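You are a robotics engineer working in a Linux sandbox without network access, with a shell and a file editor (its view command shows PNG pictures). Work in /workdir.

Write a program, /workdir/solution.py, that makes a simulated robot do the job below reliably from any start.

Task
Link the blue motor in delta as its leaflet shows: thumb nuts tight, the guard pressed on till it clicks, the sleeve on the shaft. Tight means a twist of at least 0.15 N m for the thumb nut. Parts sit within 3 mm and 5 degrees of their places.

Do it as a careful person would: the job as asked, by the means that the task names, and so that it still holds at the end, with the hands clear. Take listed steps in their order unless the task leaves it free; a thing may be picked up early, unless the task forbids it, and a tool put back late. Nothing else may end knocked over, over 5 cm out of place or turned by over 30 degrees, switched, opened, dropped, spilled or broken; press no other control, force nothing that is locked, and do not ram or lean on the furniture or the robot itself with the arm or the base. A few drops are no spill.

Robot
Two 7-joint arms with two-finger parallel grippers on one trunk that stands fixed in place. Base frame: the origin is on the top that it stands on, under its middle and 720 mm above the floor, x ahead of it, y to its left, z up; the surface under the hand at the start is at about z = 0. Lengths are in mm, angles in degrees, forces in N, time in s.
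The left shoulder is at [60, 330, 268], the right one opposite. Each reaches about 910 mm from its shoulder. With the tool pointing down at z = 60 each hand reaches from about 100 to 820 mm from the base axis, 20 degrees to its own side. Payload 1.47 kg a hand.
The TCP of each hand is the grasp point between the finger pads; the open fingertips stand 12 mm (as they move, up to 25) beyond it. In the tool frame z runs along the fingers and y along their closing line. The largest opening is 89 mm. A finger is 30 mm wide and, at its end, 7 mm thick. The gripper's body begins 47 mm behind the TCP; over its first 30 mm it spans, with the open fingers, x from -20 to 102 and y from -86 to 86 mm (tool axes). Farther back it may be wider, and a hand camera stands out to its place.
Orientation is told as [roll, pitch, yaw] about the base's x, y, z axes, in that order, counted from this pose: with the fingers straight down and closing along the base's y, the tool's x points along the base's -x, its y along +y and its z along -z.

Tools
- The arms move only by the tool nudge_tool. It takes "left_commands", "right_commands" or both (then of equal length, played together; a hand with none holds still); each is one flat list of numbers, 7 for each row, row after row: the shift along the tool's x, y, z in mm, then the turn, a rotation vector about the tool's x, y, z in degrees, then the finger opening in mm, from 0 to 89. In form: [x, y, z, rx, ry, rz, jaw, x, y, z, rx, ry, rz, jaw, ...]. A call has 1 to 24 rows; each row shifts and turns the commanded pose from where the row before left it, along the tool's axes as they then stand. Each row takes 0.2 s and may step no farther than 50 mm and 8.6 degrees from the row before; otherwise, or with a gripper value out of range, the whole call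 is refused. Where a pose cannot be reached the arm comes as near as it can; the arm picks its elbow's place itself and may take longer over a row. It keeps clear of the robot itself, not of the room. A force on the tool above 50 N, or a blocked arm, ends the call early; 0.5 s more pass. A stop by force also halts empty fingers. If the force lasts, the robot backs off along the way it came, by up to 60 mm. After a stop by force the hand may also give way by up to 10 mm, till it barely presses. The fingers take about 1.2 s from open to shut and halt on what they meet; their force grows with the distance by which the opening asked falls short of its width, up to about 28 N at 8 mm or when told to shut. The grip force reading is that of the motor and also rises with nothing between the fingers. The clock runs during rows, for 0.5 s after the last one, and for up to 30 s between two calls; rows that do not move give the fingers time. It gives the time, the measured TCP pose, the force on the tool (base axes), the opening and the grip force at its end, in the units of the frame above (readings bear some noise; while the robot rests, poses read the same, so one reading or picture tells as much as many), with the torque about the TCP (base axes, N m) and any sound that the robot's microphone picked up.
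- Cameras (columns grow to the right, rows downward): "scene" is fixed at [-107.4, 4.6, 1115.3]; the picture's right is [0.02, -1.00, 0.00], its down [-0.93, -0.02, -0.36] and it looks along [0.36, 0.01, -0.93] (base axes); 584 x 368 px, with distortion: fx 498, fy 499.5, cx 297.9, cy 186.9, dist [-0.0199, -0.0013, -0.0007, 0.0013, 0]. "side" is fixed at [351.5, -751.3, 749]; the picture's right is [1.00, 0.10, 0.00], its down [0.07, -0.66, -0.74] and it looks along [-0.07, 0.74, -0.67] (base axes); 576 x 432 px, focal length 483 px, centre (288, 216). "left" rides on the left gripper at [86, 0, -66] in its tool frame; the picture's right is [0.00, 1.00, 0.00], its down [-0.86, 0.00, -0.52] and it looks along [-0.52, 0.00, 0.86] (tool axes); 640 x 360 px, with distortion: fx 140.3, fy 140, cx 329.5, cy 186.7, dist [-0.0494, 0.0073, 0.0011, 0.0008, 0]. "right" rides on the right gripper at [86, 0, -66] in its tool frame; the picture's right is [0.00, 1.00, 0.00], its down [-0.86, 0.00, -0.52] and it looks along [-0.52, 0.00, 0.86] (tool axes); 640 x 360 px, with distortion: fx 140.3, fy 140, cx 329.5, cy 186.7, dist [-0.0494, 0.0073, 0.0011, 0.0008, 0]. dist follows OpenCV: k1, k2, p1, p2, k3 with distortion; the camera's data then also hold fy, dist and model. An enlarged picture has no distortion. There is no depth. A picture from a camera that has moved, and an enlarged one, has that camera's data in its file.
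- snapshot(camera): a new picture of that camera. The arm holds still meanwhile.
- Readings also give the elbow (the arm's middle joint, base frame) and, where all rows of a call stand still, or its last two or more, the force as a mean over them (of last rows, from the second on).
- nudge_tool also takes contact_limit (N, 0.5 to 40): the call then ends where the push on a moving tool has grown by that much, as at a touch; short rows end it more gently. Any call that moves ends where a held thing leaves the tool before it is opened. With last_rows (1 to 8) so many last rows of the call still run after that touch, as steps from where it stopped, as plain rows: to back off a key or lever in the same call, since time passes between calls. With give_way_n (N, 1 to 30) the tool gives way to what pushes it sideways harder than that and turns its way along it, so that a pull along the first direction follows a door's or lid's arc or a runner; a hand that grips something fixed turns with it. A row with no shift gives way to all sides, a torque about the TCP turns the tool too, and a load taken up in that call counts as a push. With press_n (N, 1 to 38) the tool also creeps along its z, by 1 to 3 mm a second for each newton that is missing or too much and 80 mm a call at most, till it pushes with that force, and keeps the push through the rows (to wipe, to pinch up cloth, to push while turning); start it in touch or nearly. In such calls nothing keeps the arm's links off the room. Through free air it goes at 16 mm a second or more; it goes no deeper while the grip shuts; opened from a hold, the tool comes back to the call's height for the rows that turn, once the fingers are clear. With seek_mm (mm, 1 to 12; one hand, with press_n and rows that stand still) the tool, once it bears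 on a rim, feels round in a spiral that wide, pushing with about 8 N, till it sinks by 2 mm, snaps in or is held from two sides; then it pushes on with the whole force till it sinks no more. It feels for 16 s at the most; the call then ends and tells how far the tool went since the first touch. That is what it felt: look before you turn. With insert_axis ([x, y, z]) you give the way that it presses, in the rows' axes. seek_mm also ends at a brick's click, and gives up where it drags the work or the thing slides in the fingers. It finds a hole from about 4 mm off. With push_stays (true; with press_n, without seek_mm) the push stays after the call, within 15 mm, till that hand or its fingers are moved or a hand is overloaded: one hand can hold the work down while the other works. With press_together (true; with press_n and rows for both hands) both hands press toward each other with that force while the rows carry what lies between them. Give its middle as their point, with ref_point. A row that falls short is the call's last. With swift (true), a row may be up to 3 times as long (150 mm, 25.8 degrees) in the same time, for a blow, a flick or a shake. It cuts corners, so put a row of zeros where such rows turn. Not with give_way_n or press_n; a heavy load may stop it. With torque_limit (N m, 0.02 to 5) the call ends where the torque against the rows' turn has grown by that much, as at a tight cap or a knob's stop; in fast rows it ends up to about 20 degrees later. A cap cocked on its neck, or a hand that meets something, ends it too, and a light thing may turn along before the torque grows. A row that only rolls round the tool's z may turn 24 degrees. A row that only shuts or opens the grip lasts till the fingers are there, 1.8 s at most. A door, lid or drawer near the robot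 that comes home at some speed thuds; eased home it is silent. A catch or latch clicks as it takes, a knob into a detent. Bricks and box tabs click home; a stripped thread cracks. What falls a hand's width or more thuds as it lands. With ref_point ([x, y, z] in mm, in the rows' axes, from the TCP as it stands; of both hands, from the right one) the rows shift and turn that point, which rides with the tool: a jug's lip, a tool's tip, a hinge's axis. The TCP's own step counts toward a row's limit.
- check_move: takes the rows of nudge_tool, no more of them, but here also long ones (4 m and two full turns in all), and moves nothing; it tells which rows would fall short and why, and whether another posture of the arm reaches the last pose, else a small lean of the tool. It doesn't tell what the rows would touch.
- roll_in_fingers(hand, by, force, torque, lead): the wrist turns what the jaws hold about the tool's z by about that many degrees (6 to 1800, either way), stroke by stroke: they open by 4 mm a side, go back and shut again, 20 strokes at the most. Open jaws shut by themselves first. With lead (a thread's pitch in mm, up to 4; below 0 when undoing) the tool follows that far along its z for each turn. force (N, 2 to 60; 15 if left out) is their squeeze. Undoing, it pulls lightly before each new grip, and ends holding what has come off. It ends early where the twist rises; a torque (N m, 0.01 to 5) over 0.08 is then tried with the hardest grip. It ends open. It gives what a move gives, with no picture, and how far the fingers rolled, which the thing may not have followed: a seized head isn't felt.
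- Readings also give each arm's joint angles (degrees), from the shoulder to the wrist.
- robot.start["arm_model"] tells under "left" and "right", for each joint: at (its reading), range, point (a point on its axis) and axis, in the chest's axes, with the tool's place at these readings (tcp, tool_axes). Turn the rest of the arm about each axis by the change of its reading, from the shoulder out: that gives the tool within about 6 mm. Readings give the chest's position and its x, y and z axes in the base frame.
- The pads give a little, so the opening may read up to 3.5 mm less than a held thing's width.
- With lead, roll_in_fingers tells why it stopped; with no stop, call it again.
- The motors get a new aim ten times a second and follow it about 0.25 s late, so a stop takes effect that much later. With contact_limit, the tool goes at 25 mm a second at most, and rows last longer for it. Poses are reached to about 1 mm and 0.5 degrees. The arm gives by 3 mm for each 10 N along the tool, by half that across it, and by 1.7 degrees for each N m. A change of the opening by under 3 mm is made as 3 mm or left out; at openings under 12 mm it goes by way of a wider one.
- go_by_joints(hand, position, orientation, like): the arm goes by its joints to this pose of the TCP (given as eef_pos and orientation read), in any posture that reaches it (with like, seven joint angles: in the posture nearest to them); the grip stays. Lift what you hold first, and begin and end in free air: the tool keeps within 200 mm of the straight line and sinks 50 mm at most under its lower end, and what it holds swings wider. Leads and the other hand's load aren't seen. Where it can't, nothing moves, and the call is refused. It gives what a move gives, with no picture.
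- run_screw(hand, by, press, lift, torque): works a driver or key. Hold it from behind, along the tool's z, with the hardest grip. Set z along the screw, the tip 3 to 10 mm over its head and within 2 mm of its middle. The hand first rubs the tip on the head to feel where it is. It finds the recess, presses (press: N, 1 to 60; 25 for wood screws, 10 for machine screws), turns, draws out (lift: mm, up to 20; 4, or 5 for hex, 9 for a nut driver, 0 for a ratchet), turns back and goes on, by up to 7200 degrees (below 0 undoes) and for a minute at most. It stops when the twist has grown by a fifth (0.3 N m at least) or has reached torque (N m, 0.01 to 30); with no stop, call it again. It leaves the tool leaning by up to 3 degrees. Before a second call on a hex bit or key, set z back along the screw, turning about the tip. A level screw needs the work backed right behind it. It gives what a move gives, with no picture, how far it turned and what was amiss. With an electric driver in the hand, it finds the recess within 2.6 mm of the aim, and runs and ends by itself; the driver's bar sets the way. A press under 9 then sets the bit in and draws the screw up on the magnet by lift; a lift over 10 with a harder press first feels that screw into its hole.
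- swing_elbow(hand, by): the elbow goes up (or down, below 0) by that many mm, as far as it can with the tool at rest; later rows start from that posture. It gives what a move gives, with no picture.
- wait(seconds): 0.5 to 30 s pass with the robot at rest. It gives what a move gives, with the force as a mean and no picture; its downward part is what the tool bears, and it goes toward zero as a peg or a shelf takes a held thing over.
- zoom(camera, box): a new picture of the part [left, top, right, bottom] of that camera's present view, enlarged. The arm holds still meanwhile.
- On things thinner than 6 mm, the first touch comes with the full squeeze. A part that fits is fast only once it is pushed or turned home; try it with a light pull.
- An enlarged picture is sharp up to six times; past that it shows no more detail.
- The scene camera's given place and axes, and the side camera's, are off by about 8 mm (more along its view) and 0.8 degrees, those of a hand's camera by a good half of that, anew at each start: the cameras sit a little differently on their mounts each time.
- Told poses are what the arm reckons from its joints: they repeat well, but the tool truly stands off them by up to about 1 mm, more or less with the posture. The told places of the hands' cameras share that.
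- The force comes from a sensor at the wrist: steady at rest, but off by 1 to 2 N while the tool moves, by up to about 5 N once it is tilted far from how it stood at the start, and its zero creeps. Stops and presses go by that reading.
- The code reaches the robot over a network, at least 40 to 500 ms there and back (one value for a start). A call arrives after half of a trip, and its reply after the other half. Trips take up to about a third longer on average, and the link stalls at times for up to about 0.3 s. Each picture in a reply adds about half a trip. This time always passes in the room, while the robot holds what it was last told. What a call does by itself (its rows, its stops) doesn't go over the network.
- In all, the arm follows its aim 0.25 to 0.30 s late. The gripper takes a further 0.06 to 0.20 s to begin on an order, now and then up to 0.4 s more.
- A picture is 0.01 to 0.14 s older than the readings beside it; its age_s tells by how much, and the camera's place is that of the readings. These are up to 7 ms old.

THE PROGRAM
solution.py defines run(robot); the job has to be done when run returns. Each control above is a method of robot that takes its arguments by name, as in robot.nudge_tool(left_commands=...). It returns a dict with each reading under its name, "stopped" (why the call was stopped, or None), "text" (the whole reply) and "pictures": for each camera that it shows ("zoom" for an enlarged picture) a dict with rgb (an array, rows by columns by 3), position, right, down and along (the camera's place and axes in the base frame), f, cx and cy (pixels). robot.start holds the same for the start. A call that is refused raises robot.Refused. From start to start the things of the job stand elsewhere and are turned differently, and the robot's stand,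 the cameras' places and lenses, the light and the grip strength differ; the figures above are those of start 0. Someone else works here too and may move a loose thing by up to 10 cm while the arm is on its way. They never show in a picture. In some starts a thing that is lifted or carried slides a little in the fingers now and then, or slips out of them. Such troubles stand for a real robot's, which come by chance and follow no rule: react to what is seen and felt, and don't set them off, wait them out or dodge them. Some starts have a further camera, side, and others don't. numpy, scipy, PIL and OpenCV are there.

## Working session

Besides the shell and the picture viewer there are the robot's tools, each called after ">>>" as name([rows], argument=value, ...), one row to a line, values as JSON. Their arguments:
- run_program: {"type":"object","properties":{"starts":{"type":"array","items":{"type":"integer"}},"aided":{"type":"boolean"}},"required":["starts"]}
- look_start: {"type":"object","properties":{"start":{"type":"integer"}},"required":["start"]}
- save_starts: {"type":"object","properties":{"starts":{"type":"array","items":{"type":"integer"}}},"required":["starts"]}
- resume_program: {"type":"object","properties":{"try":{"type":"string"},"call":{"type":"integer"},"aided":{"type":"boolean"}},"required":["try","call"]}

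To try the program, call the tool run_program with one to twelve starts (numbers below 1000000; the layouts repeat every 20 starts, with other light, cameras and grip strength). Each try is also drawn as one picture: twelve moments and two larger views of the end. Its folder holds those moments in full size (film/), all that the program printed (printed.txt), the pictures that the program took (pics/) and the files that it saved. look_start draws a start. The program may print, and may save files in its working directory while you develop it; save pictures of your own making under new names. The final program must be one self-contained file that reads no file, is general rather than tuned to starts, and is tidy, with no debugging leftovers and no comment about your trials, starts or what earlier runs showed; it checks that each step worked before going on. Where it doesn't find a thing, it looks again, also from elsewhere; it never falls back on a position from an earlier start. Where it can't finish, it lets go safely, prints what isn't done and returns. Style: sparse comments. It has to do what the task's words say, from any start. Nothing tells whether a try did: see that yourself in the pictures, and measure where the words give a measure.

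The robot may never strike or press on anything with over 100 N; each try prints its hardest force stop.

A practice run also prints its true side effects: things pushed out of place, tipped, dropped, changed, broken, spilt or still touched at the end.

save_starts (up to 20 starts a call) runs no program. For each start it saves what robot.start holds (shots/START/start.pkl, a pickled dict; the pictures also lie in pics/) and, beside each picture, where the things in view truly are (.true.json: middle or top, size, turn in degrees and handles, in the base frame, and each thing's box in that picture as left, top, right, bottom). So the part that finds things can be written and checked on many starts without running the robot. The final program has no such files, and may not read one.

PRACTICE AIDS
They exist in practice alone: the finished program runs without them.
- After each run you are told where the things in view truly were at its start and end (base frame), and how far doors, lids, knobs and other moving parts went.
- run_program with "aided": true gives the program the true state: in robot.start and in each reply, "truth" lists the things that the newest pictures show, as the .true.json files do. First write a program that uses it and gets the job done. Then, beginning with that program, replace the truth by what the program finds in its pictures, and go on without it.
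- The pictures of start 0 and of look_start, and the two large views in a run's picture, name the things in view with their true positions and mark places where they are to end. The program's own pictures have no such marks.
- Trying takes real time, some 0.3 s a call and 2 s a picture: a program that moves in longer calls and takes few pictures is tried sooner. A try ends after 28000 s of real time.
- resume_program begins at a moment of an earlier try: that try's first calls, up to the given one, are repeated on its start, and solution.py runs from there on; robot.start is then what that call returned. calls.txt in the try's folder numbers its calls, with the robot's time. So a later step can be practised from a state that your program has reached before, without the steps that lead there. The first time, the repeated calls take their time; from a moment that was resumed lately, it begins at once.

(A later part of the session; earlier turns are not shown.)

View /workdir/pics/show.png

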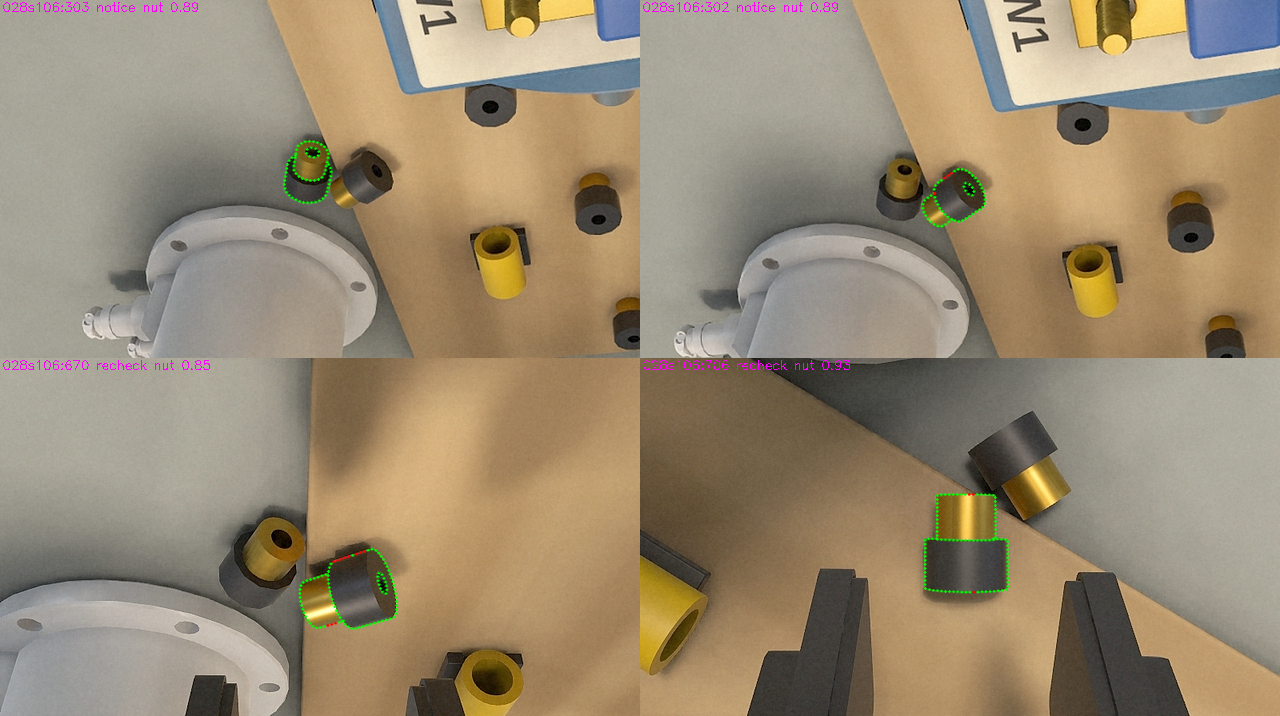

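```bash
cd /workdir && wc -l src/* && cat src/a_geom.py src/b_view.py
```

```text
   81 src/a_geom.py
   74 src/b_view.py
  395 src/c_fit.py
  250 src/d_arm.py
  292 src/e_room.py
  323 src/f_bench.py
  389 src/g_job.py
  100 src/harness.py
   27 src/t_collect.py
    1 src/t_full.py
   33 src/t_geo.py
    6 src/t_quick.py
   24 src/t_reach.py
   24 src/t_refuse.py
   12 src/t_sleeve.py
 2031 total
"""Links the motor in delta: three links, six thumb nuts, the guard and the shaft sleeve.

Poses are 4x4 matrices in mm. The motor's frame has its origin in the middle of the
terminal plate's top, z up and the shaft toward -y.
"""
import collections
import functools
import heapq
import itertools

import cv2
import numpy as np
from numpy.linalg import inv, norm
from scipy import ndimage
from scipy.optimize import least_squares
from scipy.spatial import ConvexHull
from scipy.spatial.transform import Rotation

X, Y, Z = np.eye(3)


# ---------------------------------------------------------------- poses

def frame(position=(0, 0, 0), axes=np.eye(3)):
    pose = np.eye(4)
    pose[:3, :3], pose[:3, 3] = axes, position
    return pose


def shift(x=0.0, y=0.0, z=0.0):
    return frame((x, y, z))


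def turn(axis, degrees=1.0):
    return frame(axes=cv2.Rodrigues(np.multiply(axis, np.radians(degrees)))[0])


def apply(pose, points):
    return np.asarray(points, float) @ pose[:3, :3].T + pose[:3, 3]


def rotvec(pose):
    return Rotation.from_matrix(pose[:3, :3]).as_rotvec(degrees=True)


def unit(vector):
    return vector / norm(vector)


def angle(a, b):
    return np.degrees(np.arccos(np.clip(unit(a) @ unit(b), -1, 1)))


def heading(vector):
    return np.degrees(np.arctan2(vector[1], vector[0]))


def wrap(degrees):
    return (degrees + 180) % 360 - 180


def swing(a, b):
    """The shortest turn that takes direction a to direction b."""
    axis = np.cross(a, b)
    return turn(axis / norm(axis) if norm(axis) > 1e-9 else X, angle(a, b))


def pointing_down(position, toward):
    """A tool pose with the fingers down and the camera's side toward that heading."""
    return frame(position) @ turn(Z, toward) @ turn(X, 180)


def bearing(tool):
    """Where the camera's side of a tool would face with its lean taken out."""
    return heading((tool[0, 0] - tool[1, 1], tool[1, 0] + tool[0, 1]))


def gap(a, b):
    return norm(a[:3, 3] - b[:3, 3])


# ---------------------------------------------------------------- pictures

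class View:
    """A picture with its camera; that of a hand follows the arm's present calibration."""

    def __init__(self, picture, arm=None, tool=None):
        self.arm, self.tool = arm, tool
        self.jaw = arm.opening if arm else None
        self.rgb = cv2.GaussianBlur(np.asarray(picture['rgb'], np.float32), (0, 0), 0.8)
        self.focal = np.array([picture['f'], picture.get('fy', picture['f'])], float)
        self.centre = np.array([picture['cx'], picture['cy']], float)
        self.dist = picture.get('dist')
        self.told = frame(picture['position'],
                          np.c_[picture['right'], picture['down'], picture['along']])

    @property
    def pose(self):
        return self.tool @ self.arm.mount if self.arm else self.told

    @property
    def white(self):
        return self.arm.white if self.arm else np.ones(3, np.float32)

    def pixels(self, local):
        xy = local[..., :2] / np.maximum(local[..., 2:], 1e-3)
        if self.dist is not None:
            r2 = np.minimum((xy ** 2).sum(-1, keepdims=True), 9)
            xy = xy * (1 + self.dist[0] * r2 + self.dist[1] * r2 ** 2)
        return xy * self.focal + self.centre

    def project(self, points):
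        return self.pixels(apply(inv(self.pose), points))

    def ray(self, uv):
        way = self.pose[:3, :3] @ [*((np.asarray(uv) - self.centre) / self.focal), 1]
        return way / norm(way)

    def at_height(self, uv, z):
        eye, way = self.pose[:3, 3], self.ray(uv)
        return eye + way * (z - eye[2]) / min(way[2], -1e-3)

    def scale(self, point):
        """Pixels per mm at that point."""
        return self.focal[0] / max(apply(inv(self.pose), point)[2], 1)

    def shows(self, uv, margin=0):
        height, width = self.rgb.shape[:2]
        return np.all((uv >= margin) & (uv <= np.array([width, height]) - 1 - margin), axis=-1)

    def sample(self, uv):
        colours = cv2.remap(self.rgb, uv.astype(np.float32), None, cv2.INTER_LINEAR,
                            borderMode=cv2.BORDER_REPLICATE)
        return colours / self.white


def find_plate(views):
    """The place where a light patch is flanked by the motor's blue, summed over views."""
    grid = np.stack(np.meshgrid(np.arange(100, 600, 2.5), np.arange(-450, 450, 2.5),
                                [PLATE_Z], indexing='ij'), -1)[:, :, 0]
    total = np.zeros(grid.shape[:2])
    for view in views:
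        uv = view.project(grid)
        rgb = view.sample(uv) * view.shows(uv)[..., None]
        blue = (rgb[..., 2] > 1.35 * rgb[..., 0] + 4).astype(float)
        light = ((rgb.min(-1) > 70) & (rgb[..., 0] > 0.9 * rgb[..., 2])
                 & (rgb[..., 2] > 0.58 * rgb[..., 0])).astype(float)
        ends = ndimage.uniform_filter(blue, (24, 12))
        flanks = np.sqrt(np.abs(np.roll(ends, 32, 1) * np.roll(ends, -30, 1)))
        total += ndimage.uniform_filter(light, (32, 44)) ** 3 * flanks
    total = ndimage.gaussian_filter(total, 2)
    best = np.unravel_index(total.argmax(), total.shape)
    return grid[best] if total[best] > 0.15 else None
```

```bash
cd /workdir && cat src/c_fit.py
```

```text
# ---------------------------------------------------------------- shapes

class Solid:
    """A convex piece of a model, or a flat mark that shows toward `facing`."""

    def __init__(self, points, tone=None, facing=None, hole=False):
        self.points, self.tone = np.array(points, float), tone
        self.facing, self.hole = facing, hole
        self.planes = None
        if facing is None:
            self.planes = np.unique(ConvexHull(self.points).equations.round(5), axis=0)

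    def moved(self, pose):
        facing = None if self.facing is None else pose[:3, :3] @ self.facing
        return Solid(apply(pose, self.points), self.tone, facing, self.hole)

    def distance(self, points):
        return (points @ self.planes[:, :3].T + self.planes[:, 3]).max(-1)

    def entry(self, eye, rays, grow=0.0):
        """The share of each ray at which it enters the solid, infinite if it misses."""
        slopes = rays @ self.planes[:, :3].T
        slopes[np.abs(slopes) < 1e-9] = 1e-9
        cuts = (grow - self.planes[:, :3] @ eye - self.planes[:, 3]) / slopes
        first = np.where(slopes < 0, cuts, -np.inf).max(1)
        return np.where(first < np.where(slopes > 0, cuts, np.inf).min(1), first, np.inf)


def block(low, high, bevel=0.0):
    """The corners of a box, its edges rounded off by the bevel."""
    points = []
    for signs in itertools.product((-1, 1), repeat=3):
        corner = np.where(np.array(signs) > 0, high, low) - bevel * np.array(signs)
        for way in ((1, 0, 0), (0, 1, 0), (0, 0, 1), (1, 1, 0), (1, 0, 1), (0, 1, 1)):
            points.append(corner + bevel * np.multiply(signs, way) / norm(way))
    return np.unique(points, axis=0)


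def lathe(profile, x=0.0, y=0.0, sides=20):
    """The points of a turned body about z, from (radius, height) pairs."""
    return [(x + r * np.cos(a), y + r * np.sin(a), z) for r, z in profile
            for a in np.arange(sides) * 2 * np.pi / sides]


PLATE_Z, BOARD, TABLE = 155.4, -146.0, -155.4
STUDS = [(x, y) for y in (-40, 0, 40) for x in (20, -20)]
PLATE = [Solid(block((-42.9, -59.9, -4.6), (42.9, 59.9, 0), 1.5), 'cream')] + [
    Solid(lathe([(2.7, 0.3), (2.7, 11), (1.7, 12)], x, y), 'brass') for x, y in STUDS]
SHAFT_TIP = shift(0, -129.8, -79) @ turn(X, 90) @ turn(Z, 90)
MOTOR_REAR = (0, 116, -79)
SHAFT = [Solid(lathe([(7, -29), (7, -0.6), (6.4, 0)]), 'steel')]
LINK = [Solid(block((-7.9, -7.3, 1.7), (7.9, 7.3, 10.8), 1.5), 'blue'),
        Solid(block((-27.7, -6.9, 0), (27.7, 6.9, 1.7)), 'brass')] + [
    Solid(lathe([(3.1, 0.85)], x), 'brass', way, True) for x in (-20, 20) for way in (Z, -Z)]
NUT = [Solid(lathe([(10.3, 11), (10.3, 23)], sides=24), 'black'),
       Solid(lathe([(7.3, 0), (7.3, 11)]), 'brass'),
       Solid(lathe([(3.15, 23)]), 'bore', Z), Solid(lathe([(3, 0)]), 'bore', -Z)]
SLEEVE = [Solid(lathe([(10.9, 0), (10.9, 30.8), (9.4, 32.7)]), 'yellow'),
          Solid(lathe([(7, 0)]), 'bore', -Z)]
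GUARD = [Solid(lathe([(10.4, 36), (12.7, 56)]), 'black'),
         Solid(block((-46.5, -63.5, 0), (46.5, 63.5, 36)), 'grey'),
         Solid(block((-46.5, -63.5, 36), (46.5, 63.5, 36)), 'grey', Z)]
SHEET = np.array([(x, y, z) for x, z in ((0, 0), (134, 265)) for y in (-210, 210)], float)
LEAFLET = [Solid(SHEET, 'cream', Z - 2 * X)]


def fingertip(opening):
    return np.interp(opening, (40, 89), (25, 12))


def fingers(opening):
    tip = fingertip(opening)
    pad = block((-15, opening / 2, tip - 55), (15, opening / 2 + 7, tip))
    back = block((-9, opening / 2, tip - 70), (9, opening / 2 + 14, tip - 9))
    return [Solid(part * (1, side, 1)) for part in (pad, back) for side in (-1, 1)]


# ---------------------------------------------------------------- fitting shapes to pictures

# How the log of red, green and blue changes from a tone out to its surroundings.
CONTRAST = {'black': (0.6, 0.5, 0.4), 'bore': (0.5, 0.5, 0.5), 'blue': (0.9, 0.2, -0.8),
            'brass': (-0.45, -0.45, 0.9), 'yellow': (-0.45, -0.55, 1.0), 'grey': (1.0, 0, -1.0),
            'cream': (-0.9, -0.4, 0), 'steel': (0.5, 0, -0.5)}
FREE = (20, 20, 20, 30, 30, 30)
SWELL = 1.0


def blockers_of(view, scene):
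    blockers = list(scene)
    if view.arm:
        blockers.append((fingers(view.jaw), view.tool))
    return blockers


def blocked(points, view, blockers):
    hidden = np.zeros(len(points), bool)
    for solids, pose in blockers:
        eye, local = apply(inv(pose), view.pose[:3, 3]), apply(inv(pose), points)
        for solid in solids:
            if solid.planes is not None:
                hidden |= solid.entry(eye, local - eye, 0.8) < 1
    return hidden


def outline(model, pose, view, blockers):
    """Visible points on the model's outlines, their outward normals in the picture, their solids."""
    to_camera = inv(view.pose) @ pose
    eye = inv(to_camera)[:3, 3]
    points, normals, pieces = [np.zeros((0, 3))], [np.zeros((0, 2))], [np.zeros(0, int)]
    for number, solid in enumerate(model):
        if solid.facing is not None and (eye - solid.points[0]) @ solid.facing < 0:
            continue
        uv = view.pixels(apply(to_camera, solid.points))
        a = cv2.convexHull(uv.astype(np.float32), returnPoints=False).ravel()
        b = np.roll(a, -1)
        sides = uv[b] - uv[a]
        lengths = norm(sides, axis=1) + 1e-9
        ends = np.cumsum(lengths)
        count = int(np.clip(ends[-1] / 4, 6, 150))
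        along = (np.arange(count) + 0.5) * ends[-1] / count
        k = np.searchsorted(ends, along)
        share = ((ends[k] - along) / lengths[k])[:, None]
        points.append(share * solid.points[a[k]] + (1 - share) * solid.points[b[k]])
        normals.append(sides[k, ::-1] * (1, -1) / lengths[k, None] * (-1 if solid.hole else 1))
        pieces.append([number] * count)
    points, normals, pieces = (np.concatenate(a) for a in (points, normals, pieces))
    seen = view.shows(view.pixels(apply(to_camera, points)), 4)
    seen &= ~blocked(apply(pose, points), view, blockers)
    for solid in model:
        if solid.planes is not None:
            seen &= solid.entry(eye, points - eye, -0.8 if len(model) == 1 else -0.25) > 0.99
    return points[seen], normals[seen], pieces[seen]


def contrasts_of(model, pieces):
    return np.array([CONTRAST[solid.tone] for solid in model])[pieces]


def find_edges(view, uv, normals, contrasts, reach):
    """How far along each normal the likeliest edge lies, in pixels, and its strength."""
    step = max(0.7, reach / 12)
    count = int(reach / step) + 3
    offsets = np.arange(-count, count + 1) * step
    lines = uv[:, None] + offsets[:, None] * normals[:, None]
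    aside = normals[:, None, ::-1] * (1.3, -1.3)
    colours = (view.sample(lines - aside) + view.sample(lines) + view.sample(lines + aside)) / 3
    slopes = (colours[:, 2:] - colours[:, :-2]) / (2 * min(step, 1.5))
    level = ndimage.uniform_filter1d(colours, max(3, int(6 / step) | 1), 1)[:, 1:-1]
    slopes /= level + 12
    strength = np.maximum((slopes * contrasts[:, None]).sum(-1), 0) + 0.35 * norm(slopes, axis=-1)
    offsets = offsets[1:-1]
    peak = (strength[:, 1:-1] >= strength[:, 2:]) & (strength[:, 1:-1] >= strength[:, :-2])
    near = np.exp(-(offsets[1:-1] / reach) ** 2)
    rows, best = np.arange(len(uv)), (strength[:, 1:-1] * peak * near).argmax(1) + 1
    before, top, after = (strength[rows, best + k] for k in (-1, 0, 1))
    fine = np.clip(0.5 * (before - after) / (before - 2 * top + after - 1e-9), -0.5, 0.5)
    return offsets[best] + fine * step, top * peak[rows, best - 1]


def match(model, pose, view, blockers, reach):
    """Outline points with the edge found for each: points, normals, solids, misses, trust."""
    points, normals, pieces = outline(model, pose, view, blockers)
    if len(points) == 0:
        return points, normals, pieces, np.zeros(0), np.zeros(0)
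    misses, strength = find_edges(view, view.project(apply(pose, points)), normals,
                                  contrasts_of(model, pieces), reach)
    return points, normals, pieces, misses, np.clip((strength - 0.015) / 0.035, 0, 1)


def fit(model, pose, views, leeway=FREE, reaches=(4, 2, 1, 0.5), axes=np.eye(3), scene=(),
        expected=None):
    """Moves the model onto the edges in the views.

    leeway gives the likely shift (mm) and turn (degrees) from the expected pose, about the axes;
    reaches the distances (mm) at which edges are looked for, round by round. Blur makes things
    look fatter or thinner, so each solid's outline may also swell a little.
    """
    heart = np.concatenate([solid.points for solid in model]).mean(0)
    expected = pose if expected is None else expected
    blockers = [blockers_of(view, scene) for view in views]
    spread = np.r_[leeway, [SWELL] * len(model)] + 1e-3
    for reach in reaches:
        centre, slopes, misses, trusts = apply(pose, heart), [], [], []
        for view, hiding in zip(views, blockers):
            pixels = max(2.0, reach * view.scale(centre))
            points, normals, pieces, miss, trust = match(model, pose, view, hiding, pixels)
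            points = apply(pose, points)
            local = apply(inv(view.pose), points)
            pull = normals * view.focal / local[:, 2:]
            pull = np.c_[pull, -(pull * local[:, :2]).sum(1) / local[:, 2]] @ view.pose[:3, :3].T
            slopes.append(np.c_[pull @ axes, np.radians(np.cross(points - centre, pull)) @ axes,
                                np.eye(len(model))[pieces]] / pixels)
            misses.append(miss / pixels)
            trusts.append(trust)
        slopes, misses, trusts = (np.concatenate(a) for a in (slopes, misses, trusts))
        moved = np.r_[(centre - apply(expected, heart)) @ axes, rotvec(pose @ inv(expected)) @ axes,
                      np.zeros(len(model))]
        step, stiff = 0 * spread, 0.5 / spread ** 2 / max(reach, 0.5) ** 2
        for width in (0.7, 0.4, 0.3):
            weighted = slopes.T * trusts / (1 + ((misses - slopes @ step) / width) ** 2) ** 2
            step = np.linalg.solve(weighted @ slopes + np.diag(stiff),
                                   weighted @ misses - stiff * moved)
        pose = frame(centre + axes @ step[:3]) @ turn(axes @ step[3:6]) @ frame(-centre) @ pose
    return pose


def support(model, pose, view, scene=()):
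    """The share of the model's visible outline that has an edge under it."""
    *_, misses, trust = match(model, pose, view, blockers_of(view, scene), 3.0)
    return (trust / (1 + (misses / 1.3) ** 4)).sum() / (len(trust) + 3)


def relief(model, pose, view, scene=()):
    """The share of a light model's visible outline at which the surroundings are darker."""
    points, normals, _ = outline(model, pose, view, blockers_of(view, scene))
    if len(points) < 10:
        return 0.0
    uv = view.project(apply(pose, points))
    inner, outer = (view.sample(uv[:, None] + side * normals[:, None] * [[2], [4], [6]]).sum((1, 2))
                    for side in (-1, 1))
    return np.clip(np.log((inner + 50) / (outer + 50)) / 0.15, -1, 1).mean()


def slide(model, pose, view, radius, level=False, scene=(), count=3):
    """The best few poses, with scores, from shifting the model about in the picture."""
    points, normals, pieces = outline(model, pose, view, blockers_of(view, scene))
    if len(points) < 10:
        return [(0.0, pose)]
    every = len(points) // 120 + 1
    points, normals = apply(pose, points[::every]), normals[::every]
    contrasts = contrasts_of(model, pieces[::every])
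    centre = points.mean(0)
    scale, cells = view.scale(centre), int(np.clip(radius * 1.1, 6, 16))
    step = radius * scale / cells
    shifts = np.stack(np.meshgrid(*[np.arange(-cells, cells + 1) * step] * 2), -1)
    uv = view.project(points)[:, None] + shifts.reshape(-1, 2)
    across = max(0.8 * step, 1.5) * normals[:, None]
    change = np.log((view.sample(uv + across) + 12) / (view.sample(uv - across) + 12))
    score = np.clip((change * contrasts[:, None]).sum(-1), -0.15, 0.3).mean(0) / 0.3
    if model[0].tone in ('black', 'blue', 'yellow'):
        heart = model[0].points.mean(0)
        inner = view.project(apply(pose, heart + 0.7 * (model[0].points[::3] - heart)))
        inner = view.sample(inner[:, None] + shifts.reshape(-1, 2))
        score += 0.3 * has_tone(model[0].tone, inner).mean(0)
    score = score.reshape(shifts.shape[:2])
    peaks = np.argwhere(score == ndimage.maximum_filter(score, 3))
    found = []
    for i, j in sorted(peaks, key=lambda ij: -score[tuple(ij)])[:count]:
        way = view.pose[:3, :2] @ shifts[i, j] / scale
        if level:
            way = view.at_height(view.project(centre + way), centre[2]) - centre
        found.append((score[i, j], frame(way) @ pose))
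    return found


def track(model, pose, view, radius, leeway=FREE, axes=np.eye(3), scene=()):
    """The model's pose within about that radius of the one given, and its support."""
    reaches = [reach for reach in (5, 3) if reach < radius / 2] + [2, 1.5, 1, 0.5]
    found = []
    for _, guess in [(0, pose)] + slide(model, pose, view, radius, leeway[2] < 1, scene):
        guess = fit(model, guess, [view], leeway, reaches, axes, scene, pose)
        found.append((guess, support(model, guess, view, scene)))
    return max(found, key=lambda pair: pair[1])


def adjust_mount(sightings):
    """The camera's mount and the plate's pose that explain sightings from several sides."""
    seen = [(view.tool, inv(view.pose) @ pose) for view, pose in sightings]

    def poses(x):
        return MOUNT @ frame(x[:3]) @ turn(x[3:6]), frame(x[6:9]) @ turn(Z, x[9])

    def misses(x):
        mount, plate = poses(x)
        errors = [inv(plate) @ tool @ mount @ pose for tool, pose in seen]
        return np.concatenate([x[:3] / 8, x[3:6] / 0.3] + [
            np.r_[error[:3, 3] / 0.5, rotvec(error) / 0.25] for error in errors])

    x = [0] * 6 + [*sightings[0][1][:3, 3], heading(sightings[0][1][:3, 0])]
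    for loss in ('soft_l1', 'cauchy'):
        x = least_squares(misses, x, loss=loss, f_scale=2).x
    return poses(x)


# ---------------------------------------------------------------- telling the parts

def spins(step, *leans, full=360):
    return [turn(Z, yaw) @ lean for lean in leans for yaw in range(0, full, step)]


MODELS = {'link': LINK, 'nut': NUT, 'guard': GUARD, 'sleeve': SLEEVE}
ENDS = [np.eye(4), turn(X, 180)]
RESTS = {'link': spins(15, *ENDS, full=180) + spins(15, turn(X, 90)),
         'nut': ENDS + spins(30, turn(Y, 90)),
         'guard': spins(10, np.eye(4), full=180),
         'sleeve': ENDS + spins(30, turn(Y, 90))}
LEANS = {'link': spins(20, turn(Y, 15), turn(X, 30)), 'nut': spins(45, turn(Y, 60), turn(Y, 120)),
         'guard': [], 'sleeve': []}
SPOTS = {'dark': ((-0.4, -0.4, -0.2), 6, 21, 0.14, ('nut', 'guard')),
         'blue': ((-1, 0, 1), 3, 16, 0.3, ('link',)),
         'yellow': ((0.4, 0.6, -1), 5, 23, 0.3, ('sleeve', 'nut'))}


@functools.lru_cache
def corners(kind):
    return np.concatenate([solid.points for solid in MODELS[kind]])


def middle(kind, pose):
    return apply(pose, (corners(kind).min(0) + corners(kind).max(0)) / 2)


def resting(kind, pose, floor):
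    """The pose in which a part let go like that comes to lie."""
    up = pose[2, :3]
    ups = [Z * 1.2, -Z] + ([Y, -Y] if kind == 'link' else [unit(up * (1, 1, 0) + 1e-6 * X)])
    level = swing(pose[:3, :3] @ max(ups, key=lambda way: way @ up), Z) @ frame(axes=pose[:3, :3])
    over = (middle(kind, pose) - middle(kind, level)) * (1, 1, 0)
    return frame(over + (floor - apply(level, corners(kind))[:, 2].min()) * Z) @ level


def spots(view, centre, radius, pitch=1.5):
    """Dark, blue and yellow patches of a part's size, near a point and at its height."""
    steps = np.arange(-radius - 24, radius + 24, pitch)
    grid = centre + np.stack(np.meshgrid(steps, steps, [0], indexing='ij'), -1)[:, :, 0]
    uv = view.project(grid)
    logs = np.log(view.sample(uv) + 10)
    inside = view.shows(uv, 2) & (norm(grid - centre, axis=-1) < radius)
    found = []
    for name, (weights, core, ring, least, _) in SPOTS.items():
        feature = ndimage.gaussian_filter(logs @ weights, 1.5 / pitch)
        around = [np.roll(feature, np.round(ring / pitch * np.array([np.cos(a), np.sin(a)]))
                          .astype(int), (0, 1)) for a in np.arange(16) * np.pi / 8]
        score = ndimage.gaussian_filter(feature, core / pitch / 1.4) - np.sort(around, 0)[11]
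        peaks = (score == ndimage.maximum_filter(score, int(20 / pitch))) & (score > least) & inside
        found += [(score[i, j] / least, name, grid[i, j]) for i, j in np.argwhere(peaks)]
    found.sort(key=lambda spot: -spot[0])
    return [spot[1:] for spot in found
            if not blocked(spot[2][None], view, blockers_of(view, ()))[0]]


def has_tone(tone, rgb):
    red, green, blue = np.moveaxis(rgb + 4, -1, 0)
    pale = rgb.min(-1) + 12 > 0.7 * rgb.max(-1)
    golden = (blue < 0.53 * green) | (green > 0.84 * red) & (
        (blue < 0.8 * green) & (green > 170) | (blue < 0.92 * green) & (green > 240))
    bluish = (blue > 1.35 * red) | (blue > np.maximum(red, green) + 10) & (blue > 115)
    return {'black': pale & (green < 125), 'grey': pale, 'blue': bluish,
            'brass': golden, 'yellow': golden}[tone]


def agreement(model, pose, view, scene=()):
    """The share of the model's visible face that has its colour, piece by piece."""
    solids = [solid for solid in model if solid.planes is not None]
    eye, shares, counts = apply(inv(pose), view.pose[:3, 3]), [], []
    for solid in solids:
        centre = solid.points.mean(0)
        points = np.concatenate([centre + share * (solid.points - centre)
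                                 for share in np.arange(0.25, 0.9, 0.15)])
        entries = np.array([other.entry(eye, points - eye, 0 if other is solid else 0.7)
                            for other in solids])
        points = apply(pose, points[entries.argmin(0) == solids.index(solid)])
        uv = view.project(points)
        uv = uv[view.shows(uv) & ~blocked(points, view, blockers_of(view, scene))]
        if len(uv):
            shares.append(has_tone(solid.tone, view.sample(uv[None])).mean())
            counts.append(len(uv) / len(solid.points) * (1 if solid is solids[0] else 0.5))
    return np.average(shares, weights=counts) if counts else 0.0


def merit(kind, pose, view, scene=()):
    model = MODELS[kind]
    return support(model, pose, view, scene) * (0.3 + 0.7 * agreement(model, pose, view, scene))


def identify(kind, view, uv, floor, scene=()):
    """The best pose, and its merit, of such a part near that pixel, lying on that height."""
    model = MODELS[kind]
    heart = model[0].points.mean(0)
    guesses, found = [], []
    for number, lean in enumerate(RESTS[kind] + LEANS[kind]):
        height = floor + apply(lean, heart)[2] - apply(lean, corners(kind))[:, 2].min()
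        pose = frame(view.at_height(uv, height)) @ lean @ frame(-heart)
        score, pose = slide(model, pose, view, 9, True, scene, 1)[0]
        guesses.append((score, pose, number >= len(RESTS[kind])))
    guesses.sort(key=lambda guess: -guess[0])
    for leaning, count in ((False, 5), (True, 3)):
        for pose in [guess[1] for guess in guesses if guess[2] == leaning][:count]:
            tilt = 15 * leaning
            pose = fit(model, pose, [view], (20, 20, 4, tilt, tilt, 30), (4, 3, 2, 1.5, 1, 1, 0.5),
                       scene=scene)
            found.append((pose, merit(kind, pose, view, scene) - 0.05 * leaning))
    return max(found, key=lambda pair: pair[1])
```

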